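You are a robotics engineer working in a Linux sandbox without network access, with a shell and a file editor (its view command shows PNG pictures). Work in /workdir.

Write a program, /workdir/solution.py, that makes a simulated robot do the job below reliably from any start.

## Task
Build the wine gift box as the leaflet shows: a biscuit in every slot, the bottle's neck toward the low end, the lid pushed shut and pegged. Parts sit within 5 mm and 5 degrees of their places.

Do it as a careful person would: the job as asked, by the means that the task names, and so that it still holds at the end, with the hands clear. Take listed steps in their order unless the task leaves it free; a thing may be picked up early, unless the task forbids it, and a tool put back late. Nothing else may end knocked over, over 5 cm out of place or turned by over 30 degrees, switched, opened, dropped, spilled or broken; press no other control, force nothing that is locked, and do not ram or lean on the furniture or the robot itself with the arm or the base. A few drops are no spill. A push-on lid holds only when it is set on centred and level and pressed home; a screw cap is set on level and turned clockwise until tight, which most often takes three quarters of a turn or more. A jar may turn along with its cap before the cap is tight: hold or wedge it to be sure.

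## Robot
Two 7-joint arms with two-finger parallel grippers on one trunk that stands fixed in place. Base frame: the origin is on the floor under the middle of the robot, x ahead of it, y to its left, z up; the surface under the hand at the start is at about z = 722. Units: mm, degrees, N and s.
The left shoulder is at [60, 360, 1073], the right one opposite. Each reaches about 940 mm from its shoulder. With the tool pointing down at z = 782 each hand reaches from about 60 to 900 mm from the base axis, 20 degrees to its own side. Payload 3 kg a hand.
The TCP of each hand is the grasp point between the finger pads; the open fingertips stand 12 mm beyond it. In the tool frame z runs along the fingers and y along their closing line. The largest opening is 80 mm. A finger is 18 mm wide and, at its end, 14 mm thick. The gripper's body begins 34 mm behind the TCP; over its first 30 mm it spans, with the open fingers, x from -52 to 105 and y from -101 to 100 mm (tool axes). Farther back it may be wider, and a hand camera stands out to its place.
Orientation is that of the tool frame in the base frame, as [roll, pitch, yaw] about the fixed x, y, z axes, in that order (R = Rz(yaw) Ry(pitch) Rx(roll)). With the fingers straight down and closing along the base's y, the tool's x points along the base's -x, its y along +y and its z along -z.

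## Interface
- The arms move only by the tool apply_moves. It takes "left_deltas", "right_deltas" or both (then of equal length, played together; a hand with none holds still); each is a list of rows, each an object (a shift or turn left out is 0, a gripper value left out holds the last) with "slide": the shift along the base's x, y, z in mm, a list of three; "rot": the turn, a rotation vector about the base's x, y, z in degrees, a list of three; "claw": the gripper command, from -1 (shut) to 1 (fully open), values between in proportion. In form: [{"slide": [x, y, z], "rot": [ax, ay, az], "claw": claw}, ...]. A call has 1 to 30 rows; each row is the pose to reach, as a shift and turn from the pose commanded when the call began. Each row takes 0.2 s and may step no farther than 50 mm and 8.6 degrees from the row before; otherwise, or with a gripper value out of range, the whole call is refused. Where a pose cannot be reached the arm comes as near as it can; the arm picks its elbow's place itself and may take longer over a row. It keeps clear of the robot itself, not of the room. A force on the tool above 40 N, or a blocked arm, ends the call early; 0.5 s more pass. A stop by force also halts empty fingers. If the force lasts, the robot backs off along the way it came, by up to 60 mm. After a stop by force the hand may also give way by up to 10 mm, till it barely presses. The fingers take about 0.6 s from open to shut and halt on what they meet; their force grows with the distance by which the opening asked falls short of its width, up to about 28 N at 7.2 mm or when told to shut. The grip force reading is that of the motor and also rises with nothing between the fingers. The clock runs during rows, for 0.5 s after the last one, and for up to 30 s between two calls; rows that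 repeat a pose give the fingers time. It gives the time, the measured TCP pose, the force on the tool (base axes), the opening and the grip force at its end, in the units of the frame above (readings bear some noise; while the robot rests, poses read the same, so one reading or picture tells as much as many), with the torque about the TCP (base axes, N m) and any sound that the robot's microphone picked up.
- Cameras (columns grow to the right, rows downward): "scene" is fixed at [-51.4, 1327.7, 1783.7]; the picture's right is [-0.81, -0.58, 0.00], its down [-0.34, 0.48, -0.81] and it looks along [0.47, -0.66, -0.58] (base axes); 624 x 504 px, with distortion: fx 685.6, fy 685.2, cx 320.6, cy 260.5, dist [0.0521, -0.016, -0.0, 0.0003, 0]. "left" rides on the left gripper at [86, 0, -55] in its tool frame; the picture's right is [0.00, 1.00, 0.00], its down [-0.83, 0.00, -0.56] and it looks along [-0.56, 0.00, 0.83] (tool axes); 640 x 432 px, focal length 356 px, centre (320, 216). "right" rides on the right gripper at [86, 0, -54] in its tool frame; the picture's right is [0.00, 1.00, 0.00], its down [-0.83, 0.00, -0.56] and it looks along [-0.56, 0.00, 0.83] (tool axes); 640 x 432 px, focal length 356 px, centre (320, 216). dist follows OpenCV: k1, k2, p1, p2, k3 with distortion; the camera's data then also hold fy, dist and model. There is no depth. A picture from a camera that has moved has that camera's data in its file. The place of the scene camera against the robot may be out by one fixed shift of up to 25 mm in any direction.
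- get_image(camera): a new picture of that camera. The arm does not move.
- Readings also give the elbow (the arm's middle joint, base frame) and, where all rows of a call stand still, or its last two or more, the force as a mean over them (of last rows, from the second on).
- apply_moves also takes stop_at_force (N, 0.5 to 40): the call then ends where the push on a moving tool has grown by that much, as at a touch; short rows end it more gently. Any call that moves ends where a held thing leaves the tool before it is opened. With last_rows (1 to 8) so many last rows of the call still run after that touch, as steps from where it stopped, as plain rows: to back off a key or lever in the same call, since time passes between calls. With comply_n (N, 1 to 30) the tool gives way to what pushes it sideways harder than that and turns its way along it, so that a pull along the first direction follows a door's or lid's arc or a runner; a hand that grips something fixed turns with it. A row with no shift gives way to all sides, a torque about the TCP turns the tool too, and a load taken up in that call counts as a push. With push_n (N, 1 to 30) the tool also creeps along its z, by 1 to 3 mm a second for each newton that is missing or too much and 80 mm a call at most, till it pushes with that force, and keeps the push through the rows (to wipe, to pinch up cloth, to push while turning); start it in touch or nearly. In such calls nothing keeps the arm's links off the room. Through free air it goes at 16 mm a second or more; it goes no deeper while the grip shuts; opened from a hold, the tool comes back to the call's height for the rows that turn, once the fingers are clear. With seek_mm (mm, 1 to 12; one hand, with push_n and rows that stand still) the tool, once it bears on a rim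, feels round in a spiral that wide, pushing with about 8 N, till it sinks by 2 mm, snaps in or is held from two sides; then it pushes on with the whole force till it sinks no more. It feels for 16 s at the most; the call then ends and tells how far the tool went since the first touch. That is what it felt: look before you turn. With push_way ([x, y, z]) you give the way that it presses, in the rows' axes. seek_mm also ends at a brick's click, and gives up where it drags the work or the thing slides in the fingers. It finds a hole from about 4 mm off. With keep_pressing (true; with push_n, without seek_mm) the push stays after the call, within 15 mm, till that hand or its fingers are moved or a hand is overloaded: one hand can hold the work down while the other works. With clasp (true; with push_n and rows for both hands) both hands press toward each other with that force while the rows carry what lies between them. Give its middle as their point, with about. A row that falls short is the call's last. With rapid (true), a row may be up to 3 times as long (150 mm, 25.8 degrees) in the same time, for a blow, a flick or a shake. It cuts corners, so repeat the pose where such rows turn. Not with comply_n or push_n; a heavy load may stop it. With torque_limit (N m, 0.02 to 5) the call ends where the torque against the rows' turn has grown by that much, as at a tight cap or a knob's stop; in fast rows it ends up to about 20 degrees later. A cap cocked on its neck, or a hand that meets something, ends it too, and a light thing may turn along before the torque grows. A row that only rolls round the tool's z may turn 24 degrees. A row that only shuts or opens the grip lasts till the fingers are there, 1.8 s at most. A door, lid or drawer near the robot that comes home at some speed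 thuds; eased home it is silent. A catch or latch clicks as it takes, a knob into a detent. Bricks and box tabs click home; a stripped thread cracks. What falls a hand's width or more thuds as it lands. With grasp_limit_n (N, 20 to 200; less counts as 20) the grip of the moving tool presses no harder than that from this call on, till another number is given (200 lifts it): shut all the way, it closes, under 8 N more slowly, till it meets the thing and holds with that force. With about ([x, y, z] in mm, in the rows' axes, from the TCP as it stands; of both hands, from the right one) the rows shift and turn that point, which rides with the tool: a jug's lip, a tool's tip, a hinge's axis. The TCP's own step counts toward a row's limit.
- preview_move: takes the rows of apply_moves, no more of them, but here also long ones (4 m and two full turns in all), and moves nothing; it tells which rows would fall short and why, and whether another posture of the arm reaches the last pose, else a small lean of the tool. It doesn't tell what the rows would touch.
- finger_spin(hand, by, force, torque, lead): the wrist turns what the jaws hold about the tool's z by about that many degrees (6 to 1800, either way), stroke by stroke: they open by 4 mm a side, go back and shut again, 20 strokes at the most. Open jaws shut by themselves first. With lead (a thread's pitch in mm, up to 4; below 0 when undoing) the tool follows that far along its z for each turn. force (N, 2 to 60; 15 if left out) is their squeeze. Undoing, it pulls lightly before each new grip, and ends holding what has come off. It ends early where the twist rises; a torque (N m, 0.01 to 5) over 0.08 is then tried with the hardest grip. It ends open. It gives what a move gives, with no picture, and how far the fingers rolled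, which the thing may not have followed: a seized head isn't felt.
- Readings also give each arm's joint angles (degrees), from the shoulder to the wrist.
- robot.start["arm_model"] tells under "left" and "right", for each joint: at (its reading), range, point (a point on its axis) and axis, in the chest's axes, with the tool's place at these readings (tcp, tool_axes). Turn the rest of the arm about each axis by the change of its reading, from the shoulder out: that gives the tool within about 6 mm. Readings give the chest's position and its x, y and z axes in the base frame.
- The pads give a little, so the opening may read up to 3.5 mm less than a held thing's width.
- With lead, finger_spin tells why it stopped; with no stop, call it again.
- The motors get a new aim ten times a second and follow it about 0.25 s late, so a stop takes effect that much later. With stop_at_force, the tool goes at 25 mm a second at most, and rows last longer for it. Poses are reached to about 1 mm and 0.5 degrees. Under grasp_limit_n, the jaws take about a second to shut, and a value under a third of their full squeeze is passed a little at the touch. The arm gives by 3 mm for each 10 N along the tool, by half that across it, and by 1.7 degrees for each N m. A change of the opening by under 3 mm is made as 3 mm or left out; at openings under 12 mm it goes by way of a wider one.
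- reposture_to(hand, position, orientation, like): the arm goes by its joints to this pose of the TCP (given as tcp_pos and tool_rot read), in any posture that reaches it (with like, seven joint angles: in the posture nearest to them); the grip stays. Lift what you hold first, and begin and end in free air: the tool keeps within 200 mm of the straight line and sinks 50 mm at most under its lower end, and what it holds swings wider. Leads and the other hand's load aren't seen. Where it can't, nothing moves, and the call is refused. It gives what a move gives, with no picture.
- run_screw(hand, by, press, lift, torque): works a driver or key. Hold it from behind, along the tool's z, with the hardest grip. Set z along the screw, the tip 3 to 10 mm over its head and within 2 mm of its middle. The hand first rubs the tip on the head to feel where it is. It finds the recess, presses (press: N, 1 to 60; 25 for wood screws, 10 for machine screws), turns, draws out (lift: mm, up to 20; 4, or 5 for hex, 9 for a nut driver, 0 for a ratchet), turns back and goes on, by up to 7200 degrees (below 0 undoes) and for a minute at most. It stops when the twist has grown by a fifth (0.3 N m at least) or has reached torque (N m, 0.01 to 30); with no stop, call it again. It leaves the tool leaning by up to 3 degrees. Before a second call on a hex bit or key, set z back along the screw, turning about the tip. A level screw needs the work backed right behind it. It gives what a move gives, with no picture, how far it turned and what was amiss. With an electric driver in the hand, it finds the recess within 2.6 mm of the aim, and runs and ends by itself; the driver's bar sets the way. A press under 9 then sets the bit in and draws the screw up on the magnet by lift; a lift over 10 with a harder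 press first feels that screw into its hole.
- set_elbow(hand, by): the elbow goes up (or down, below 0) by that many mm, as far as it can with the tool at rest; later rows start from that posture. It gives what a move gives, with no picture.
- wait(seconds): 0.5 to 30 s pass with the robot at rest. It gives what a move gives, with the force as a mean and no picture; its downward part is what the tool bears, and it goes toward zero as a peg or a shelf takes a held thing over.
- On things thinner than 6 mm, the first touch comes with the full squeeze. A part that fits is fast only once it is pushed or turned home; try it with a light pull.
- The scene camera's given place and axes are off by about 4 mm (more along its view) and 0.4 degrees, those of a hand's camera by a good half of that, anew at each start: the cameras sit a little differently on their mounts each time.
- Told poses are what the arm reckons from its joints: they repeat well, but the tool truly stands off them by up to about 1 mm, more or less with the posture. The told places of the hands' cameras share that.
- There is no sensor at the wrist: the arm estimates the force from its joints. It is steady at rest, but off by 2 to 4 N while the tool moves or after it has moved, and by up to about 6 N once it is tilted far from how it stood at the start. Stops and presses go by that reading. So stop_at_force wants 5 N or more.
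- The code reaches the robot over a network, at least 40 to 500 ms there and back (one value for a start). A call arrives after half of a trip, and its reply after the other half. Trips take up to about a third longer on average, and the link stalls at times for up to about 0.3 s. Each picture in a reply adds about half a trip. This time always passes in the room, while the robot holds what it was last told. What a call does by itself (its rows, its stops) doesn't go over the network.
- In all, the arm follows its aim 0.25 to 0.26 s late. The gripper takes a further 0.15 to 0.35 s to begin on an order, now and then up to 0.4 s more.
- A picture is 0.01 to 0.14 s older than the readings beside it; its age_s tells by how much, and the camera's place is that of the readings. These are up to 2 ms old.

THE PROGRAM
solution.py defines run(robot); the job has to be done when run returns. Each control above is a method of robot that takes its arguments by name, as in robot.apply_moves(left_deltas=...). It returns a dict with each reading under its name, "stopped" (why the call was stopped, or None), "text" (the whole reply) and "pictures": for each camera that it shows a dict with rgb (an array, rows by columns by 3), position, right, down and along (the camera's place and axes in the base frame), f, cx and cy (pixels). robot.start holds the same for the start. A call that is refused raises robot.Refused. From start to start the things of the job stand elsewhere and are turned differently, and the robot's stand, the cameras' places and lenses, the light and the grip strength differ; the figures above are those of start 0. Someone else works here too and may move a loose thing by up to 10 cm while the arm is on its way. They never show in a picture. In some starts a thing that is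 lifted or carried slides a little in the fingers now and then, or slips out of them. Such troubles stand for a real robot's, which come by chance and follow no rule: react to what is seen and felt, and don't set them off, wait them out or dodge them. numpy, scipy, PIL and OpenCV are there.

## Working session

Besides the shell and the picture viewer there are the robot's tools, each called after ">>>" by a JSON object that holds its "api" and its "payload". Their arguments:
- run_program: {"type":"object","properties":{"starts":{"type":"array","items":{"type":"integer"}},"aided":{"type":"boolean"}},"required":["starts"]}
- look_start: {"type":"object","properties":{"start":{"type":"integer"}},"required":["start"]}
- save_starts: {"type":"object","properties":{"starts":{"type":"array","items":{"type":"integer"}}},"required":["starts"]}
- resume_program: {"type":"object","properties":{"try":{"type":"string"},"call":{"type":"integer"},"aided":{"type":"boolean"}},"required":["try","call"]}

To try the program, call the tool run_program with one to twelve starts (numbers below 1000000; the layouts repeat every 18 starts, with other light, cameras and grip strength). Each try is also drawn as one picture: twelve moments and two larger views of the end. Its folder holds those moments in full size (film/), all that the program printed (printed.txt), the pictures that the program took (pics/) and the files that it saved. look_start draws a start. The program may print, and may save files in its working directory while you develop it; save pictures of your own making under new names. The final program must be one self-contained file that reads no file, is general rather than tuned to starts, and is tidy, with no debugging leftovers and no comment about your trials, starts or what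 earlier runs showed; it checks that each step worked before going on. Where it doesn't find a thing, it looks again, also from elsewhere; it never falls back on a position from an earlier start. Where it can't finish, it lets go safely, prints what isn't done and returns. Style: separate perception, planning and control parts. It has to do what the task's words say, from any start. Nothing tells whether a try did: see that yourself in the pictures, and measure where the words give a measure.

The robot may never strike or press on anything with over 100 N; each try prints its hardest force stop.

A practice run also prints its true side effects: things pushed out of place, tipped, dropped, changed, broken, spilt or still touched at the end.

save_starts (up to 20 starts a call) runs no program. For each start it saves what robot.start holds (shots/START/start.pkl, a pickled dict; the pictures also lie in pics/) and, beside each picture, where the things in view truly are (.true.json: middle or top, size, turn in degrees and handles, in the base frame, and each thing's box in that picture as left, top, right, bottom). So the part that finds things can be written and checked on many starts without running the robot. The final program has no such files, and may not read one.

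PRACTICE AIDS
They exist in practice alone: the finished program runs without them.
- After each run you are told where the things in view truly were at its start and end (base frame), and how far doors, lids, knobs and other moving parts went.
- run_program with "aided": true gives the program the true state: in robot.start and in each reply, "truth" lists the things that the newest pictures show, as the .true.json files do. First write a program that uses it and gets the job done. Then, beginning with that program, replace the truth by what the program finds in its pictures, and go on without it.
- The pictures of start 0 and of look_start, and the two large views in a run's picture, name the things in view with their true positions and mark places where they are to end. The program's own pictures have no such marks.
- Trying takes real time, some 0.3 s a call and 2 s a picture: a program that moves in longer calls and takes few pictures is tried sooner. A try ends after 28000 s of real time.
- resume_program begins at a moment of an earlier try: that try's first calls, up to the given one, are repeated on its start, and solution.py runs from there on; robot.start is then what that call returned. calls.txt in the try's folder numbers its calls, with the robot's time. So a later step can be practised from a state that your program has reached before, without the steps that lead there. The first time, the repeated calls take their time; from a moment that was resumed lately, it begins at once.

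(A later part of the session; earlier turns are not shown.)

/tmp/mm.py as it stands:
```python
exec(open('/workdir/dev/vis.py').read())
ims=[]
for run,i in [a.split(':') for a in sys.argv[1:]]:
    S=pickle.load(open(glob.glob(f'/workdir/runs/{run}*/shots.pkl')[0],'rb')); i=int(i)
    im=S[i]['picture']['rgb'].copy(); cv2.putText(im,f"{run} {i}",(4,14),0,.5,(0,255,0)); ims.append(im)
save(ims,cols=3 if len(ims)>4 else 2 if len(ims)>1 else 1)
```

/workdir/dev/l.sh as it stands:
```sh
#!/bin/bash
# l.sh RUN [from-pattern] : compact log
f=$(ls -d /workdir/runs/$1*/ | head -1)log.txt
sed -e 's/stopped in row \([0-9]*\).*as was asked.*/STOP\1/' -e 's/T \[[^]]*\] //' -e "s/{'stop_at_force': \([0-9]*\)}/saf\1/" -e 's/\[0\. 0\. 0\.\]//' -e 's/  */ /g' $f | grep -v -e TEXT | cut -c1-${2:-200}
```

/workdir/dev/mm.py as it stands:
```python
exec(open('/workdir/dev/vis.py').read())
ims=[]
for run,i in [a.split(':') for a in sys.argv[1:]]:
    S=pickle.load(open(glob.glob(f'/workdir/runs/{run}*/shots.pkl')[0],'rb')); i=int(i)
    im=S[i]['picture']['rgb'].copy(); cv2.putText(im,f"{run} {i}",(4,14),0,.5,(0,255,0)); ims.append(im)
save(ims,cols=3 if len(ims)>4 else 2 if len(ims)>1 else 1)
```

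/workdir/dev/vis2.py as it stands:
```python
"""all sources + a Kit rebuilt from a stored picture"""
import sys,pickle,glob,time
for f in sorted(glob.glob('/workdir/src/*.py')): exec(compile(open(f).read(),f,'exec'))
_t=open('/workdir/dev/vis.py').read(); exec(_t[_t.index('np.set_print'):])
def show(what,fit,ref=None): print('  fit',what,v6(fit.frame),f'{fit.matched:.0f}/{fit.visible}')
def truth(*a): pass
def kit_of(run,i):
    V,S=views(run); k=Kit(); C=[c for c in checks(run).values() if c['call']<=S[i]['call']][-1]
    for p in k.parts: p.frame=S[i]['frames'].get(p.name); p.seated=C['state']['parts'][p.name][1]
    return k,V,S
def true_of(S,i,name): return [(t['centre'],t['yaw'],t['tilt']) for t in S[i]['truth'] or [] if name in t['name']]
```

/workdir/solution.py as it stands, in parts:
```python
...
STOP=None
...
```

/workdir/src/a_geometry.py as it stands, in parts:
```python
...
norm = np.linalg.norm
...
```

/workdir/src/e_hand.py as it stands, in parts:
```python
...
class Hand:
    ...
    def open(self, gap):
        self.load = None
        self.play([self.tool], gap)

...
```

```bash
cd /workdir; cat > dev/f.sh <<'E'
#!/bin/bash
# f.sh RUN PATTERN N : compact log from a pattern on
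bash /workdir/dev/l.sh $1 400 | sed -n "/$2/,\$p" | grep -e DROP -e '>>' -e '^grip' -e '^ fit' -e '^==' -e STOP -e ' -1.0 ->' -e attempt -e 'held' -e short -e picture -e crept ${4:+-e "$4"} | grep -v -e 'fit register' ${5:+-e "$5"} | sed -e 's/ doubt \[[^]]*\]//; s/ q4,7.*STOP/ STOP/; s/ q4,7.*//; s/ lag \[[^]]*\]//; s/\(\.[0-9]\)[0-9]*/\1/g; s/\[ /[/g; s/-*0\. /0 /g; s/Trying again: //; s/^#[0-9]* picture \([0-9]*\) left/p\1/; s/^#[0-9]* picture \([0-9]*\) right/r\1/' | awk '/^[pr][0-9]+$/{printf "%s ",$0;next}{print}' | cut -c1-135 | head -$3
E
bash dev/f.sh 030_start69 'DROP far' 75
```

```text
 DROP far side [760.5 357.3 799.1 0 0.2 30.3 ]
#231 t435.4 l n1 [0 0 0.] -1.0 -> [760.5 355.9 880.1] [180 -0.1 -149.8] F [-2.7 -0.4 1.5] gap 0.0 17.4
>> the far side slipped out of the fingers.
p50 p51  fit find far side [744.3 394.6 743.7 0.0 0.0 16.6] 211/216
grip far side [744.7 393.4 823.7 0.0 0.0 16.6] [833.1 189.8 831.9 0 0 90.5]
p52  fit far side [0.1 -0.1 0.0 0 0 0.0] 30/41
#244 t475.6 l n1 [0 0 0.] -1.0 -> [745.4 392.9 824.7] [180 0 -163.4] F [-1.9 -1.5 1.8] gap 17.8 22.0
p53  fit bottom [0.4 -0.4 0.1 0 0 0.0] 52/60
p54  fit bottom [0.0 -0.0 0 0 0 0.0] 54/60
r55  held [-0.0 0 -0.3 0 0 0 ] [0.0 0 0.0 0 0.0 0 ] 94/119
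p56  fit bottom [-0.0 0.3 0 0 0 0 ] 55/61
r57  held [0.0 0 -0.3 0 0.0 0 ] [0.0 0 0.0 0 0.0 0 ] 106/126
p58  fit bottom [0.0 0.3 -0.0 0 0 -0.1 ] 45/54
r59  held [0.2 0 -0.0 0 -0.1 0 ] [0.0 0 0.0 0 0.0 0 ] 108/134
 attempt far_side 10.5 1 -0.3 0.3 -4.2 -0.0 0.0 0.1 0.8 -3.9 -4.3 0 0 0
 short 1.9 lowest 0.0
p60  fit bottom [0.3 0.1 -0.0 0 0 -0.0] 52/58
r61  fit seated far side [-0.8 -0.3 0.3 -0.1 -0.0 0.1] 158/182
== far_side at call 266 t=507.5 real 727
grip near side [677.9 668.7 801.7 0 0 0.1] [723.3 188.0 832. 0 0 -89.5 ]
p62  fit near side [0 0.0 -0.6 0 0 0.1 ] 26/41
#272 t522.7 l n1 [0 0 0.] -1.0 -> [678.1 668.6 802.2] [-179.8 0.1 -179.8] F [-1.3 -1.1 4. ] gap 17.8 21.9
p63  fit bottom [-1.0 0.7 -0.5 0 0 0.0] 91/104
p64  fit bottom [0.0 0.0 -0.3 0 0 0.0] 94/105
r65  held [-1.8 0 -0.5 0 0.0 0 ] [0.0 0 0.0 0 0.0 0 ] 71/109
p66  fit bottom [0.2 0.1 0.0 0 0 0.0] 46/54
r67  held [-0.2 0 -0.9 0 -0.1 0 ] [0.0 0 0.1 0 0.0 0 ] 78/115
p68  fit bottom [0.4 0.1 0.0 0 0 0.0] 38/40
r69  held [-0.6 0 -0.6 0 0.3 0 ] [0.0 0 0.1 0 0.0 0 ] 81/123
 attempt near_side 10.5 1 0.8 -0.1 -4.3 -0.1 -0.3 0.1 0.7 -3.8 -3.6 0 0 0
 short 3.2 lowest 0.0
p70  fit bottom [0.0 0.1 0.1 0 0 0.0] 80/95
r71  fit seated near side [-0.2 -1.0 0.8 -0.0 0.1 -0.0] 151/169
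== near_side at call 295 t=564.6 real 805
 crept [0.8 -0.2]
grip tall end [649.4 497.8 817.7 0 0 0.0] [777.4 325.0 835.5 0 0 0.6]
p72  fit tall end [0.9 0.1 0.0 0 0 -0.1] 42/56
#301 t579.4 l n1 [0 0 0.] -1.0 -> [649.9 497.5 818.8] [179.8 0.2 -179.8] F [-2.3 -1.8 1.3] gap 14.6 21.9
p73  fit bottom [-0.2 -0.4 0.5 0 0 0.1] 136/168
p74  fit bottom [0.0 0.0 0.0 0 0 0.0] 140/168
r75  fit far side [-0.2 -0.1 -0.0 -0.0 0.0 0.0] 192/208
 fit near side [-0.1 -0.1 -0.0 0.1 0.0 -0.1] 70/82
 held [0.3 0 -0.1 0 0.4 0 ] [0.1 0 0.1 0 0.1 0 ] 63/83
p76  fit bottom [0.0 -0.1 -0.1 0 0 -0.0] 128/144
r77  fit far side [-0.0 -0.0 -0.0 -0.0 0 0 ] 179/197
 fit near side [0.1 0.0 -0.0 -0.1 0.0 0.1] 60/78
 held [0.4 0 -0.3 0 -0.2 0 ] [0.0 0 0.1 0 0.1 0 ] 70/86
p78  fit bottom [-0.0 -0.1 0 0 0 -0.0] 106/136
r79  fit far side [-0.0 -0.0 -0.0 -0.0 0 -0.0] 168/188
 fit near side [-0.0 -0.0 -0.1 0 0 0 ] 62/76
 held [-0.0 0 0.0 0 -0.0 0 ] [0.0 0 0.1 0 0.1 0 ] 70/84
 attempt tall_end 90.0 1 0.0 -0.1 -4.1 -0.0 -0.1 -0.0 0.9 -4.2 -4.4 0 0 92.1
p80  fit bottom [0.1 0.1 -0.1 0 0 -0.0] 53/81
r81  fit far side [-0.0 0.0 -0.0 0 0 -0.0] 116/135
 fit near side [-0.0 -0.0 -0.0 -0.0 0 0 ] 50/70
 held [-0.1 0 -0.0 0 -0.3 0 ] [0.1 0 0.1 0 0.1 0 ] 47/65
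p82  fit bottom [-0.1 0.1 -0.0 0 0 -0.0] 51/70
r83  fit far side [0.0 0.0 0.0 0.0 0 -0.0] 106/123
 fit near side [0.0 -0.1 -0.0 -0.0 0.0 -0.0] 52/69
 held [0.3 0 0.2 0 -0.7 0 ] [0.2 0 0.1 0 0.2 0 ] 38/57
 attempt tall_end 10.5 1 0.1 0.3 -4.1 0.2 -0.0 0.0 0.8 -3.9 -5.1 0 0 92.3
 short 2.3 lowest 0.0
p84  fit bottom [-0.0 -0.2 -0.1 0 0 -0.0] 94/110
r85  fit seated tall end [0.0 0.2 -0.1 0.2 0.2 0.0] 72/93
== tall_end at call 332 t=627.6 real 895
 crept [1.0 -0.2]
grip low end [799.4 498.1 801.7 0 0 0.0] [779.8 54.3 819.9 0 0 0.6]
p86  fit low end [0.7 -0.1 0.6 0 0 -0.0] 39/64
#338 t641.3 l n1 [0 0 0.] -1.0 -> [799.9 497.7 803.1] [-179.8 0 -179.9] F [-1.3 -1.7 1.2] gap 14.9 21.9
p87  fit bottom [-0.0 -0.1 -0.0 0 0 -0.1] 134/153
p88  fit bottom [-0.0 -0.0 0 0 0 0 ] 134/153
r89  fit far side [0.0 -0.0 0.0 -0.0 0.0 -0.0] 205/218
 fit near side [-0.0 -0.0 0.0 0.0 -0.0 0.0] 71/86
 held [0.3 0 -0.1 0 0.2 0 ] [0.0 0 0.1 0 0.1 0 ] 71/87
p90  fit bottom [0.3 -0.1 -0.2 0 0 0.0] 113/131
```

View /workdir/runs/030_start69/film.png

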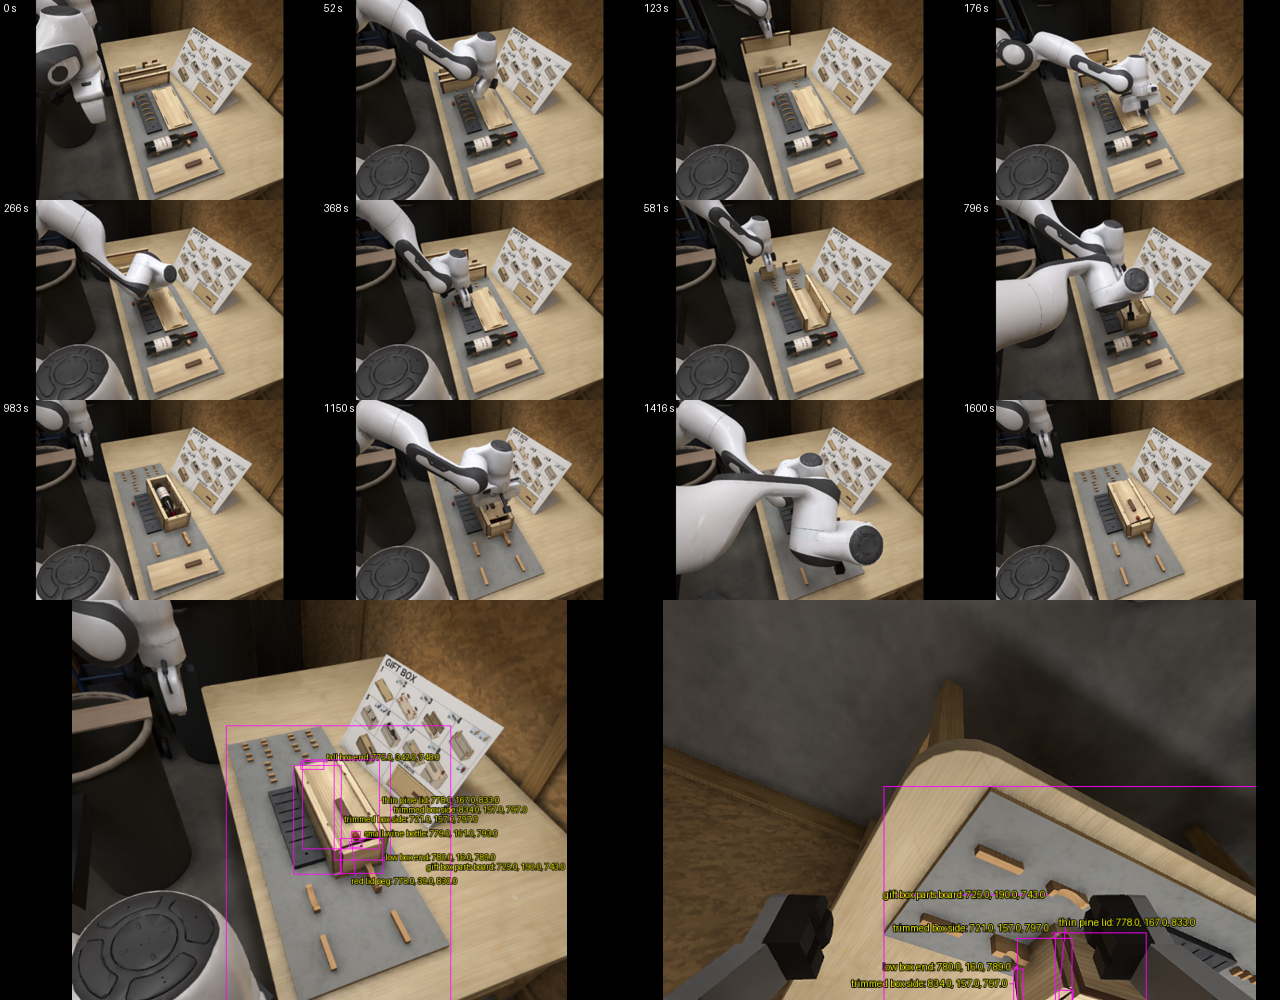

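```bash
cd /workdir; bash dev/f.sh 030_start69 'DROP lid' 62 'in box' 'side \[' | cut -c1-125; python3 - <<'E'
exec(open('/workdir/dev/vis2.py').read())
S=pickle.load(open('/workdir/runs/030_start69/shots.pkl','rb'))
last={}
for i,s in enumerate(S):
    if s['call']<540: continue
    ch=[]
    for t in s['truth'] or []:
        if any(n in t['name'] for n in ('end','lid','bottom','bottle')) and 'peg' not in t['name']:
            c=np.array(t['centre'])
            if t['name'] not in last or norm(c-last[t['name']])>2.5: ch.append((t['name'][:8],*map(int,c),t['tilt'])); last[t['name']]=c
    if ch: print(i,s['call'],ch)
E
```

```text
 DROP lid [726.3 -132.5 854.2 0.1 0 -14.7 ]
#501 t943.9 r n1 [0 0 0.] -1.0 -> [789.8 -149.3 875.8] [-180 0.1 165.4] F [-0.2 1.2 0.5] gap 0.0 17.4
>> the lid slipped out of the fingers.
p141 p142  fit find lid [724.5 -142.9 747.3 0.3 0.1 -2.2] 145/176
grip lid [790.4 -145.6 768.2 0.3 0.1 -2.2] [780.8 -37.0 847.7 0 0 -89.4]
r143  fit lid [1.4 -0.2 -0.0 0 0 -0.1] 32/54
#516 t992.2 r n1 [0 0 0.] -1.0 -> [792. -146.4 768.4] [179.9 -0.1 177.8] F [1.1 -1.1 2.2] gap 17.8 21.6
p144 p145  fit bottom [0.4 -0.6 -0.2 0 0 0.1] 280/369
 fit lid [-0.5 0.8 -0.3 -0.1 -0.5 0.0] 56/57
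 lid in box [290.5 0.8 0.8 -0.2 -0.5 0.0]
p146 p147  fit bottom [-0.9 0.2 0.3 0 0 0 ] 293/367
 fit lid [-0.8 -0.1 0.7 0.1 0.0 0.0] 59/64
 lid in box [278.4 -0.4 1.0 0.1 -0.1 0.0]
 lid attempt [1.7 0.2 -0.4] [0.1 -0.1 0.0]
#539 t1047.9 r n24 [-1.3 105.9 0 ] saf12 -> [782.1 -73.4 850.4] [179.9 -0.3 90.6] F [1.2 2. 1.8] gap 17.6 22.1 STOP19
 lid attempt [1.6 0 -0.1] [-0.0 0.1 -0.0]
#545 t1062.5 r n24 [-1.3 105.9 0 ] saf12 -> [781.5 -89.9 849.3] [180 -0.5 90.7] F [-1.3 1.3 3.1] gap 17.6 21.6 STOP14
 lid attempt [1.5 0.1 0.2] [0.1 0.2 -0.2]
#551 t1073.7 r n10 [-0.1 14. 0 ] saf8 -> [781.8 -153.8 848.1] [179.8 -0.4 90.6] F [-1.6 0.1 2.5] gap 17.6 21.6 STOP7
 lid attempt [2.9 0.7 0.5] [0.2 0.3 0.1]
#557 t1082.2 r n10 [-0.1 14. 0 ] saf8 -> [783.9 -158.3 847.6] [179.8 -0.4 90.7] F [-0.2 0.7 1.7] gap 17.6 22.5 STOP6
 lid attempt [1.9 0.5 0.3] [0.2 -0.1 -0.1]
p148 p149  fit bottom [0.0 -0.5 -0.4 0 0 0.1] 150/205
 fit lid [0.3 -0.8 -5.0 -0.0 -0.6 0.3] 60/90
 lid in box [153.3 -0.9 -0.4 0.1 -0.7 0.1]
== start_lid at call 573 t=1120.3 real 1773
#578 t1135.1 l n1 [0 0 0.] -1.0 -> [779.5 6.8 847.6] [179.8 -0.2 -89. ] F [-2.1 0.6 4.4] gap 17.8 22.1
p150 p151  fit bottom [-0.8 -0.2 0.1 0 0 -0.0] 122/350
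p152 p153  fit find bottom [777.6 188.5 751.3 0.0 -0.0 -89.2] 320/539
 fit lid [3.1 -0.7 0.0 0 0 0.0] 32/64
 lid in box [2.6 -0.7 0.0 0 0 0.0]
 crept [3.3 2.1]
#595 t1180.6 l n10 [0 0 -40.] [0 0 0.] saf12 -> [780.4 24.9 854.3] [-179.8 0 -89. ] F [-1.7 0.3 3.6] gap 79.9 0.3 STOP6
p154 p155  fit bottom [-1.9 -0.4 0.3 0 0 0.0] 124/278
p156 p157  fit find bottom [780.3 182.5 749.5 1.6 -1.2 -90.4] 210/473
 fit lid [-2.7 -0.0 0 0 0 -0.1 ] 17/22
 lid in box [-4.5 -0.0 0 0 0 -0.1 ]
#611 t1218.8 l n1 [0 0 0.] -1.0 -> [777.3 159.7 846.1] [-177.9 -1.3 -90.4] F [-0.7 0.7 3.5] gap 18.1 22.2
p158 p159  fit bottom [2.4 0.2 -0.4 0 0 0.6] 120/320
p160 p161  fit find bottom [777.2 173.7 752.9 1.2 -0.7 -89.7] 304/512
 fit lid [0 0 0 0 0 -0.] 0/0
p162 p163  fit bottom [0.4 1.6 -1.8 0 0 -0.3 ] 114/202
 fit lid [1.5 2.6 -6.3 -0.0 0.4 -0.0] 34/71
 lid in box [-8.1 0.9 -4.4 -0.0 0.4 0.2]
 lid in box [-8.1 0.9 -4.4 -0.0 0.4 0.2]
#634 t1272.6 l n1 [0 0 0.] -1.0 -> [778.9 152.9 843.6] [-178.6 -0.6 -89.8] F [-3. -2. 6.7] gap 18.1 22.2
p164 p165  fit bottom [0.4 -2.7 0.9 0 0 0.5] 155/323
 fit lid [5.6 1.2 0 0 0 0.0] 25/62
 lid in box [3.8 1.2 0 0 0 0.0]
#647 t1293.2 l n1 [0 0 0.] -1.0 -> [776. 141.3 848.8] [-178.6 -0.7 -89.4] F [-1.3 -0.4 4.1] gap 17.8 22.1
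p166 p167  fit bottom [2.1 0.2 0.0 0 0 -0.2] 156/327
 fit lid [2.2 1.3 0.0 0 0 0.1 ] 24/63
 lid in box [1.4 1.3 0.0 0 0 0.1 ]
== shut_lid at call 655 t=1303.9 real 2030
grip peg [618.8 261.8 765.5 0 0 0 ] [775.0 36.5 850.7 -0.8 -1.2 0.3]
p168  fit peg [0.1 0.4 -0.1 0 0 0 ] 22/22
#661 t1313.9 l n1 [0 0 0.] -1.0 -> [618.9 262.5 764.9] [-179.9 0 -179.9] F [-1.8 -0.4 3.3] gap 15.1 21.9
 DROP peg [618.8 262.1 819.2 -0.1 -0.2 0.1 ]
#665 t1320.3 l n1 [0 0 0.] -1.0 -> [618.8 262.9 850.6] [-179.9 0.2 -179.9] F [-2.3 -1.3 1.9] gap 0.0 17.4
>> the peg slipped out of the fingers.
p169 p170  fit peg [619.4 262.0 734.2 0 0 0 ] 38/42
 fit peg lying [617.1 260.5 758.7 0 0 34.9 ] 22/42
148 571 [('tall box', 776, 294, 797, 8), ('low box ', 779, 16, 789, 0), ('small wi', 778, 162, 793, 0), ('thin pin', 779, 26, 838, 0), ('slotted ', 778, 152, 743, 0)]
150 585 [('tall box', 775, 342, 748, 82), ('thin pin', 777, 179, 838, 0)]
158 617 [('thin pin', 778, 175, 833, 6)]
164 640 [('thin pin', 778, 168, 833, 7)]
166 653 [('thin pin', 777, 171, 833, 6)]
251 842 [('thin pin', 778, 168, 833, 6)]
```

```bash
cd /workdir; bash dev/l.sh 030_start69 260 | sed -n '/^#529 /,/^#570 /p' | grep -v -e 'fit ' -e truth -e picture | sed 's/ q4,7.*STOP/ STOP/; s/ q4,7.*//; s/ gap.*STOP/ STOP/; s/ gap.*//' | cut -c1-165; grep -A1 '^#539' runs/030_start69/log.txt | cut -c1-600; python3 dev/mm.py 030_start69:146 030_start69:147 030_start69:148 030_start69:149
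```

```text
 lid in box [278.48 -0.41 1.08 0.13 -0.1 0.08]
 miss [ 0.38 0.13 -0.22 -0.09 0.17 -0.03]
#530 t1025.9 r n3 [ 0.38 0.13 -0.22] [-0.09 0.17 -0.03] -> [ 782.2 -164.6 848.3] lag [ 0.3 -0.2 0.5] [179.9 -0.3 90.7] F [-0.8 -1.3 -1.1]
#531 t1030.4 l n17 [ 46.84 255.89 -27.62] [ 7.75 7.95 -89.75] 1.0 -> [776.2 354. 863.6] lag [ 0.3 0.4 -0.5] [-180. 0. 90.7] F [-2.7 0.8 2. ]
#532 t1033.1 l n10 [ 0. 0. -40.] saf12 -> [775.9 353.3 823.8] lag [-0. -0.3 -0.3] [-180. 0. 90.7] F [-2.3 -0.1 2.8]
#533 t1035.3 l n8 [ 0.16 -12. 0. ] saf12 -> [776.6 342.7 824. ] lag [ 0.5 1.1 -0.1] [-180. 0. 90.5] F [-1.9 1.2 2.4]
#534 t1036.8 r n4 [-0.12 6.14 -0.16] -> [ 781.9 -158.5 847.4] lag [ 0.1 -0.2 -0.3] [179.9 -0.3 90.7] F [ 2.3 -0.4 -1.4]
#535 t1038.1 r n3 [0.18 0.04 0.74] -> [ 781.6 -158.5 848.1] lag [-0.4 -0.3 -0.3] [179.9 -0.3 90.7] F [ 1.5 -0.8 -1.3]
#536 t1039.4 r n3 [0.48 0.04 0.04] -> [ 782.6 -158.8 848.5] lag [ 0.1 -0.6 0.1] [179.9 -0.3 90.7] F [ 0.2 0.4 -0.8]
#537 t1040.7 r n3 [-0.52 0.34 -0.36] -> [ 782.3 -158.2 847.7] lag [ 0.3 -0.3 -0.4] [179.9 -0.3 90.7] F [ 0.2 -0.5 0.4]
 lid attempt [ 1.74 0.22 -0.44] [ 0.13 -0.1 0.08]
#538 t1043.4 r n10 [-0.18 14. -0. ] saf8 -> [ 781.6 -144.6 847.4] lag [-0.2 -0.7 -0.7] [179.9 -0.3 90.7] F [ 0.4 -1.4 -0.8]
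#539 t1047.9 r n24 [ -1.38 105.98 -0. ] saf12 -> [782.1 -73.4 850.4] lag [1.2 0. 2.3] [179.9 -0.3 90.6] F [1.2 2. 1.8] STOP19
#540 t1052.4 r n19 [ 1.14 -87.46 0. ] -> [ 781.7 -161.1 847.6] lag [-0.3 -0.2 -0.5] [180. -0.5 90.6] F [ 0.9 0.8 -2. ]
#541 t1053.7 r n3 [ 0.06 2.56 -0.16] -> [ 782.4 -158.9 847.7] lag [ 0.3 -0.6 -0.2] [-180. -0.5 90.7] F [-0.9 0.1 -2.5]
#542 t1055.0 r n3 [-0.28 0.37 -0.26] -> [ 781.8 -158.1 847.3] lag [ 0. -0.2 -0.4] [-179.9 -0.6 90.6] F [-0.2 -0.8 -1.3]
#543 t1056.2 r n3 [ 0. -0.47 -0.22] -> [ 781.8 -158.2 847.3] lag [ 0. 0.2 -0.1] [-179.9 -0.5 90.6] F [-0.2 -0.9 -1.3]
 lid attempt [ 1.66 0. -0.14] [-0.07 0.1 -0.02]
#544 t1059.0 r n10 [-0.18 14. -0. ] saf8 -> [ 781.7 -144.9 847. ] lag [ 0.1 -0.5 -0.4] [-179.9 -0.6 90.6] F [ 1.1 0.7 -0.7]
#545 t1062.5 r n24 [ -1.38 105.91 -0. ] saf12 -> [781.5 -89.9 849.3] lag [0.6 0. 1.9] [180. -0.5 90.7] F [-1.3 1.3 3.1] STOP14
#546 t1066.4 r n16 [ 0.93 -71.51 0. ] -> [ 781.4 -161.3 848.3] lag [-0.4 0.1 0.9] [-180. -0.9 90.7] F [1. 6. 2.3]
#547 t1067.7 r n3 [ 0.52 2.63 -2.1 ] -> [ 782.7 -161. 847.6] lag [ 0.4 -2.2 2.3] [180. -0.7 90.8] F [-0.5 2.6 4.3]
#548 t1069.0 r n3 [-0.43 2.4 -0.69] -> [ 783. -159.9 847.8] lag [ 1.1 -2.1 2.1] [180. -0.7 90.8] F [-0.7 -0.1 4.9]
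#549 t1070.3 r n3 [-0.73 1.3 -0.89] -> [ 782.2 -158.7 847.5] lag [ 0.7 -0.9 1.8] [179.9 -0.7 90.6] F [ 0.3 -0.5 6.8]
#550 t1071.6 r n3 [-0.67 0.09 -0.59] -> [ 781.2 -158.1 847.3] lag [ 0.4 -0.3 1.6] [179.9 -0.6 90.4] F [0.9 0.4 7.3]
 lid attempt [1.53 0.19 0.22] [ 0.13 0.2 -0.22]
#551 t1073.7 r n10 [-0.18 14. -0. ] saf8 -> [ 781.8 -153.8 848.1] lag [1. 0. 2.] [179.8 -0.4 90.6] F [-1.6 0.1 2.5] STOP7
#552 t1075.2 r n4 [ 0.09 -7. 0. ] -> [ 781.7 -158.4 847.5] lag [0.9 2.4 1.4] [179.8 -0.6 90.6] F [-1.2 4.5 2.5]
#553 t1076.5 r n3 [ 0.02 -0.17 -0.8 ] -> [ 781.7 -158.7 847.5] lag [0.8 0.7 2. ] [179.8 -0.6 90.7] F [-1.2 4.1 2.4]
#554 t1077.8 r n3 [ 0.38 0.13 -0.8 ] -> [ 782.1 -159. 847.4] lag [0.8 0.2 1.9] [179.8 -0.7 90.8] F [-1.6 3.2 3.5]
#555 t1079.1 r n3 [ 0.33 0.4 -1.05] -> [ 782.4 -159.3 847.1] lag [ 0.8 -0.5 2. ] [179.8 -0.7 90.8] F [-1.4 3.2 4.7]
#556 t1080.4 r n3 [ 0.03 0.7 -0.75] -> [ 783.2 -159.5 847.3] lag [ 1.5 -1.4 2.2] [179.8 -0.7 90.8] F [-1. 1.9 5.6]
 lid attempt [2.91 0.79 0.57] [0.23 0.3 0.17]
#557 t1082.2 r n10 [-0.18 14. -0. ] saf8 -> [ 783.9 -158.3 847.6] lag [1.5 0. 1.5] [179.8 -0.4 90.7] F [-0.2 0.7 1.7] STOP6
#558 t1083.5 r n3 [ 0.04 -3.38 0. ] -> [ 783.5 -159.3 847.4] lag [1.1 2.4 1.3] [179.8 -0.5 90.7] F [0.5 4.4 1.7]
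#559 t1084.8 r n3 [-1.17 0.77 0.41] -> [ 782.5 -159.8 847.4] lag [ 1. -0.5 0.8] [179.8 -0.4 90.6] F [-0.2 3.3 0.8]
#560 t1086.1 r n3 [-0.53 1.3 0.76] -> [ 782.3 -159.9 847.6] lag [ 1.1 -1.9 0.2] [179.8 -0.4 90.6] F [-0.1 0.5 0.9]
#561 t1087.4 r n3 [-0.33 1.4 0.56] -> [ 781.9 -158.7 848.5] lag [ 0.7 -1. 0.6] [179.8 -0.2 90.5] F [ 0.4 -1.3 -0.3]
#562 t1088.7 r n3 [-0.28 0.27 0.37] -> [ 781.9 -158.4 848.5] lag [ 1. -0.8 0.2] [179.8 -0.3 90.5] F [ 0.5 -0.7 -0.3]
 lid attempt [1.94 0.57 0.36] [ 0.23 -0.1 -0.12]
#563 t1091.4 r n10 [-0.18 14. -0. ] saf8 -> [ 781.2 -144.8 849.4] lag [ 0.3 -1.2 1.1] [179.8 -0.3 90.6] F [ 0.1 -2.5 0.3]
#564 t1096.9 r n24 [ -1.38 106.18 -0. ] saf12 -> [779.9 -39. 851.4] lag [ 0.4 -1.5 3.1] [179.8 -0.3 90.6] F [ 1.7 -4.5 6.4]
#565 t1099.2 l n8 [-0.08 6. 45. ] -> [776.1 351.6 869.2] lag [0.1 4. 0.1] [180. 0. 90.7] F [-2.1 -1.4 0.7]
#566 t1103.5 l n16 [-296.02 69.2 130.9 ] [ 0. 0. 89.25] -> [480. 420.4 999.9] lag [ 0. 0.4 -0.1] [ 179.9 -0.2 -179.9] F [-0.7 -0.3 2.9]
#567 t1104.8 r n1 [0. 0. 0.] 0.0 -> [779.7 -38. 848.7] lag [ 0.2 -0.5 0.4] [179.9 -0.4 90.6] F [-0.1 -0.1 -0.6]
#568 t1106.9 r n7 [ 0. 0. 50.] -> [779.5 -38. 899.6] lag [-0. -0.5 1.3] [179.9 -0.4 90.6] F [ 0.2 -0.9 -1.7]
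#569 t1111.9 r n19 [-299.54 -262.55 101.6 ] [ -0.24 -0.49 119.38] -> [ 480.2 -300.7 1000.3] lag [ 0.2 -0.7 0.3] [ 179.8 0.2 -150.1] F [0.8 0. 1.5]
#570 t1115.9 l n15 [ 249.25 -321.28 -107.9 ] [ 0.07 -10. 0.74] 1.0 -> [729. 98.6 891.9] lag [-0.2 -0.1 -0.2] [-179.9 10. -179. ] F [-2.3 0.4 1.7]
#539 t1047.9 r n24 [ -1.38 105.98  -0.  ] [0. 0. 0.]  {'stop_at_force': 12} -> [782.1 -73.4 850.4] lag [1.2 0.  2.3] [179.9  -0.3  90.6] F [1.2 2.  1.8] T [-0.13  0.04 -0.1 ] gap 17.6 22.1 q4,7 59.5 99.2 stopped in row 19 (right hand): the force on the tool changed by as much as was asked; the commanded pose now lies on the row's line, as far along as the tool got 
   TEXT right joints allow a turn about the tool's z of: [20.0, -330.0] | stopped in row 19 (right hand): the force on the tool changed by as much as was asked; the commanded pose now lies on the row's line, as far along as the tool got
```

View /tmp/m.png

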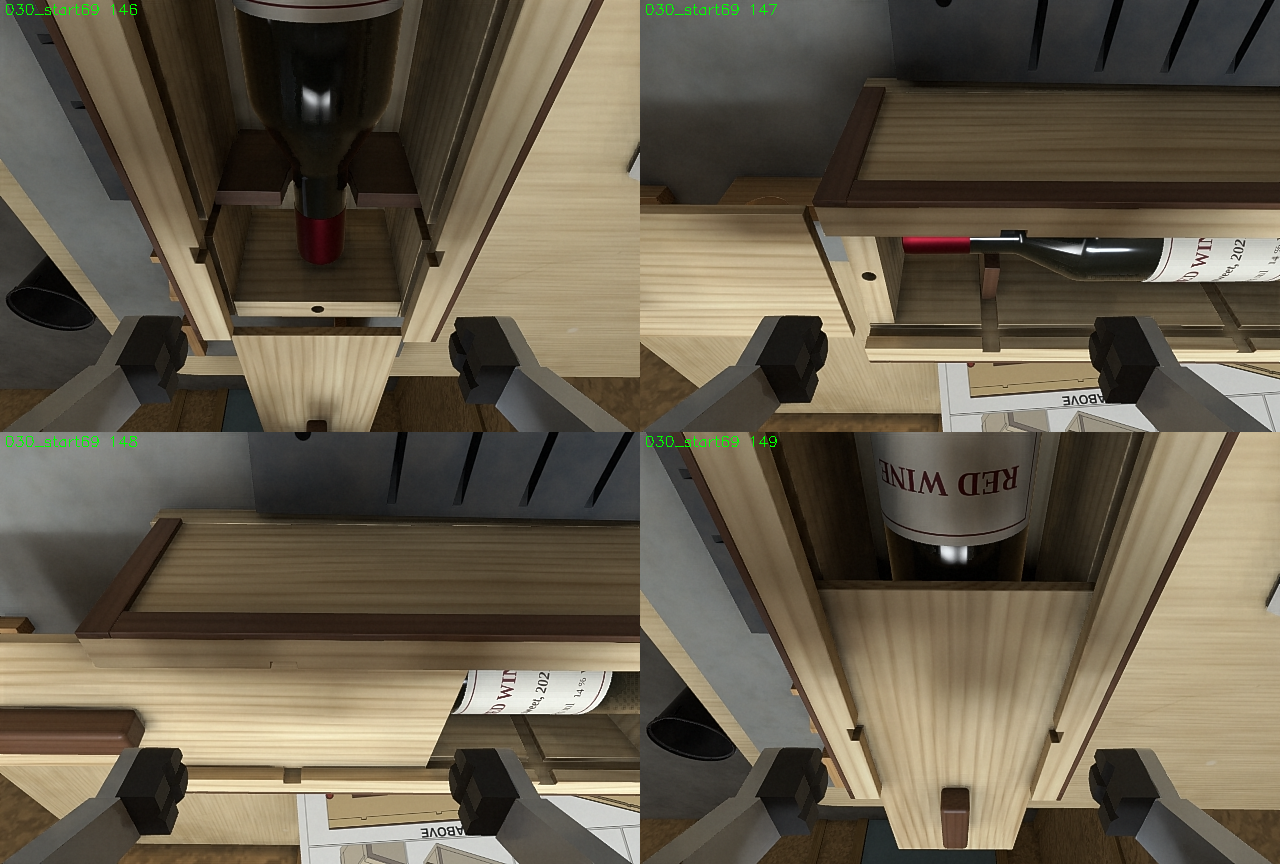

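```bash
cd /workdir; for d in runs/02[35]_* runs/030_*; do grep -h "r n2[0-9] .*stop_at_force': 12" $d/log.txt | sed 's/.*-> //; s/ T \[[^]]*\]//; s/ gap.*stopped in row/ STOP/; s/ gap.*//; s/(right.*//' | sed "s/^/${d: -2} /" | cut -c1-110; done; grep -h "l n[23][0-9] .*stop_at_force': 12" runs/030_*/log.txt | sed 's/.*-> //; s/ T \[[^]]*\]//; s/ gap.*stopped in row/ STOP/; s/ gap.*//; s/(left.*//' | cut -c1-110
```

```text
18 [777.3 -36.3 847.6] lag [-0.4 -0.5 -0.9] [-180.     0.1   89.7] F [ 0.4 -0.3  0.9]
19 [781.  -37.8 846.7] lag [-0.1 -0.6 -0.6] [-180.    -0.4   90.3] F [ 1.   1.2 -1.4]
20 [778.  -38.7 847.3] lag [0.1 0.4 0.4] [178.9  -0.3  89.9] F [ 0.9 -0.3 -0.1]
21 [784.  -41.  851.4] lag [-0.2 -0.5  0.1] [179.8   0.4  91. ] F [-0.7 -3.   0.2]
22 [778.6 -37.8 847.6] lag [ 0.1 -0.6 -0.3] [179.9  -0.1  90.4] F [ 0.  -1.3  0.2]
23 [776.5 -35.3 848.5] lag [-0.2 -0.  -0.1] [-179.8   -0.2   89.1] F [-0.2  0.9 -1.5]
24 [782.9 -37.3 848.2] lag [-0.2 -0.5  0. ] [179.4   0.   90.5] F [-1.2 -2.1 -1.7]
25 [777.7 -36.3 848.9] lag [-0.   0.4  0. ] [179.9   0.1  89.9] F [ 0.9 -2.7 -1.8]
26 [779.5 -37.7 848. ] lag [-0.3  0.1 -0.1] [-180.    -0.1   90.1] F [0.1 0.8 1.4]
27 [779.4 -38.1 847.3] lag [-0.4  0.2 -0.6] [180.   -0.3  90.4] F [-0.4  0.5 -0.4]
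28 [778.4 -38.4 848.1] lag [-0.4 -0.6  0. ] [-179.7   -0.1   89.9] F [ 0. -1. -3.]
30 [779.6 -38.1 847.3] lag [0.1 0.1 0.3] [-179.9   -0.7   90. ] F [-0.5 -1.  -0.1]
32 [781.8 -37.1 846.7] lag [ 0.6 -0.4 -0. ] [179.7  -0.2  90.8] F [-0.1  2.   0.4]
33 [778.4 -37.2 846.9] lag [-0.4  0.2 -0.6] [-179.6   -0.4   89.9] F [ 0.9  1.9 -1.2]
34 [779.6 -37.4 848.4] lag [-0.2  0.4 -0.2] [-179.6   -0.1   90.6] F [ 1.2 -0.6 -1.6]
35 [776.3 -38.  847.7] lag [ 0.4  0.2 -0.2] [-179.9   -0.3   89.3] F [-0.4 -0.9 -1. ]
36 [777.6 -38.1 847.7] lag [-0.7  0.2 -0.1] [-179.9    0.2   90. ] F [-0.8 -2.4 -0.9]
37 [781.3 -38.3 846.9] lag [ 0.1 -0.2 -1. ] [179.7  -0.3  90.4] F [-0.1  1.9 -3.2]
62 [784.3 -37.6 848.3] lag [-0.3  0.3  1.1] [179.9  -0.3  90.4] F [ 0.4 -0.9  0. ]
63 [779.1 -36.6 848.1] lag [-0.   0.5  0.4] [180.    0.2  90.3] F [ 0.5  0.5 -1.6]
64 [778.5 -37.7 849.5] lag [0.6 0.5 0.1] [179.6   0.4  90. ] F [ 0.1  0.3 -0.3]
65 [778.6 -36.9 847.6] lag [-0.5  0.1 -0.3] [179.7   0.1  90. ] F [ 0.3 -1.1 -0.9]
66 [777.6 -38.9 847.9] lag [ 0.1 -0.3  0.9] [179.5   0.1  89.4] F [ 0.9 -0.4 -1.4]
67 [777.3 -38.7 847.3] lag [-0.3 -0.2 -0.1] [-179.8   -0.5   90.1] F [ 1.2 -2.1  0. ]
69 [782.1 -73.4 850.4] lag [1.2 0.  2.3] [179.9  -0.3  90.6] F [1.2 2.  1.8] STOP 19 
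69 [781.5 -89.9 849.3] lag [0.6 0.  1.9] [180.   -0.5  90.7] F [-1.3  1.3  3.1] STOP 14 
69 [779.9 -39.  851.4] lag [ 0.4 -1.5  3.1] [179.8  -0.3  90.6] F [ 1.7 -4.5  6.4]
[782.  149.2 848.2] lag [0.4 0.3 0.2] [179.9   0.  -89.5] F [-0.3 -1.4  1.7]
[777.6 150.1 847.9] lag [-0.7  0.2 -0. ] [180.    0.1 -89.7] F [-0.4  0.2  0.9]
[778.8 149.3 849.3] lag [0.4 0.  0.5] [179.9  -0.3 -89.7] F [-0.1 -0.5 -0.7]
[778.5 150.7 847.8] lag [-0.4 -0.   0.2] [-179.8   -0.1  -90. ] F [-0.6 -2.   0.2]
[779.5 150.  848.7] lag [ 0.1 -0.4  0.7] [179.9   0.2 -90.3] F [-1.6 -3.2  1.4]
[776.6 150.2 848.1] lag [-0.4  0.   0. ] [179.9   0.  -89.8] F [ 0.2 -1.5 -0.7]
[777.7 149.9 847.7] lag [0.4 0.2 0.3] [179.9  -0.2 -89. ] F [-2.1 -2.6  2.7]
```

```bash
cd /workdir; bash dev/f.sh 030_start68 'grip biscuit 6' 44 '' 'fit bottom' | grep -v held | cut -c1-125; python3 - <<'E'
exec(open('/workdir/dev/vis2.py').read())
S=pickle.load(open('/workdir/runs/030_start68/shots.pkl','rb'))
for i in range(52,62): print(i,S[i]['call'],true_of(S,i,'side'))
E
bash dev/f.sh 030_start70 DROP 8
```

```text
grip biscuit 6 [674.6 304.6 763.3 0 0 0.1] [724.0 273.3 765.4 0 0 90.6]
p39  fit biscuit 6 [0.0 0.2 -0.0 0 0 0.1] 14/14
#170 t288.8 l n1 [0 0 0.] -1.0 -> [674.9 304.7 763.1] [180 0.1 -179.6] F [-1.8 2.5 -0.7] gap 3.2 26.4
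 attempt biscuit_6 12.5 1 -0.7 -0.3 -3.9 -0.2 -0.1 0.2 1.1 -3.9 -4.0 0 0 0
#180 t304.8 l n5 [0 0 -9.] [0 0 0.] saf8 -> [724.3 272.6 771. ] [-179.7 0.1 -89.4] F [-2.3 -1.2 1.9] gap 2.9 25.7 STOP5
 short 7.5 lowest 0.0
p42  fit seated biscuit 6 [-0.0 0.4 -0.0 -0.0 0.0 -0.1] 15/16
>> the biscuit 6 is not seen in its place.
p43 p44  fit find biscuit 6 [724.3 273.5 750.5 -0.0 0.0 90.2] 64/64
 fit find biscuit 6 [719.3 272.2 751.4 0.0 -0.2 175.1] 38/80
== biscuit_6 at call 190 t=318.2 real 457
grip far side [724.3 438.8 813.1 0 0 0.1] [833.3 190.9 831.1 0 0 90.4]
p45  fit far side [0.4 -0.2 -0.3 0 0 -0.0] 28/40
#196 t330.9 l n1 [0 0 0.] -1.0 -> [724.9 438.4 812.7] [179.9 -0.2 -179.8] F [-1.6 0.1 1.1] gap 18.0 25.8
 attempt far_side 10.5 1 -0.6 -0.0 -5.8 -0.1 0.0 -0.0 -0.8 -6.0 -5.6 0 0 0
 short 1.8 lowest 0.0
p53 r54  fit seated far side [-0.7 -0.5 0.3 -0.4 0.0 -0.0] 143/181
== far_side at call 219 t=366.2 real 538
grip near side [679.2 668.4 801.1 0 0 0.3] [723.8 189.6 831.1 0 0 -89.3]
p55  fit near side [0.3 0.1 0.0 0 0 -0.0] 28/40
#225 t381.2 l n1 [0 0 0.] -1.0 -> [679.5 668.2 800.9] [-179.8 0.1 -179.6] F [-1.5 2.6 -0.2] gap 18.0 25.2
#227 t383.9 l n6 [0 0 25.] -> [679.5 668.3 825.1] [-179.8 0.1 -179.5] F [-2.4 1.7 -1.3] gap 0.0 20.4
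>> the near side slipped out of the fingers.
p56 p57  fit find near side [664.7 700.1 737.4 -0.8 -0.1 -179.9] 137/329
p58  fit find near side [697.1 700.1 737.2 -0.7 0.0 179.8] 158/419
grip near side [697.0 700.2 817.2 -0.7 0.0 179.8] [723.8 189.6 831.1 0 0 -89.3]
p59  fit near side [0 3.3 0.1 0 0 0.0] 16/48
 fit near side [0 3.0 0.0 0 0 0.6] 5/40
>> the near side is not where it was thought to be.
p60 p61  fit find near side [688.7 705.6 737. 1.6 0.3 179.6] 114/314
p62  fit find near side [694.5 705.5 737.1 1.6 0.0 179.8] 134/398
p63  fit find near side [696.3 697.7 736.9 7.1 0.0 179.8] 157/520
p64 p65  fit find near side [694.3 705.8 736.9 1.5 -0.0 179.8] 114/315
p66  fit find near side [697.5 697.6 737.5 6.9 -0.0 179.8] 142/420
p67  fit find near side [697.0 697.8 736.7 7.1 -0.0 179.9] 159/520
p68 p69  fit find near side [724.7 189.5 751.1 2.2 0.3 -89.2] 104/312
p70  fit find near side [724.9 185.7 748.3 -13.2 -0.0 -89.4] 142/438
p71  fit find near side [724.5 189.1 749.3 -12.7 -0.1 -89.5 ] 206/592
p72  fit find near side [724.6 189.2 749.3 -12.7 -0.1 -89.5] 211/671
>> Stopped: the near side was not found. Not done: near_side, tall_end, low_end, body_yoke, neck_yoke, bottle, start_lid, shu
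52 213 [([680.0, 668.0, 767.0], 0.0, 0), ([833.0, 191.0, 801.0], 91.0, 0)]
53 217 [([680.0, 668.0, 767.0], 0.0, 0), ([834.0, 191.0, 797.0], 90.0, 0)]
54 218 [([680.0, 668.0, 767.0], 0.0, 0), ([834.0, 191.0, 797.0], 90.0, 0)]
55 222 [([680.0, 668.0, 767.0], 0.0, 0), ([834.0, 191.0, 797.0], 90.0, 0)]
56 231 [([680.0, 718.0, 731.0], 0.0, 90), ([834.0, 191.0, 797.0], 90.0, 0)]
57 234 [([680.0, 718.0, 731.0], 0.0, 90), ([834.0, 191.0, 797.0], 90.0, 0)]
58 237 [([680.0, 718.0, 731.0], 0.0, 90), ([834.0, 191.0, 797.0], 90.0, 0)]
59 240 [([680.0, 718.0, 731.0], 0.0, 90), ([834.0, 191.0, 797.0], 90.0, 0)]
60 245 [([680.0, 718.0, 731.0], 0.0, 90), ([834.0, 191.0, 797.0], 90.0, 0)]
61 248 [([680.0, 718.0, 731.0], 0.0, 90), ([834.0, 191.0, 797.0], 90.0, 0)]
 DROP near side [725.6 397.5 863.9 0.1 0 -0.3 ]
#56 t128.9 l n1 [0 0 0.] -1.0 -> [724.4 396.2 943.3] [179.9 0.1 179.7] F [2. -0.6 -0.1] gap 0.0 23.7
>> the near side slipped out of the fingers.
p16 p17  fit find near side [728.1 461.0 730.9 1.3 0.2 179.4] 88/167
p18  fit find near side [722.7 460.0 735.4 1.0 0.0 179.5] 149/263
p19  fit find near side [726.3 459.9 733.1 -0.7 -0.2 -0.4] 164/265
>> there is no way to take the near side.
p20 p21  fit find near side [727.0 461.2 731.4 -0.5 -0.3 -0.4] 106/141
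```

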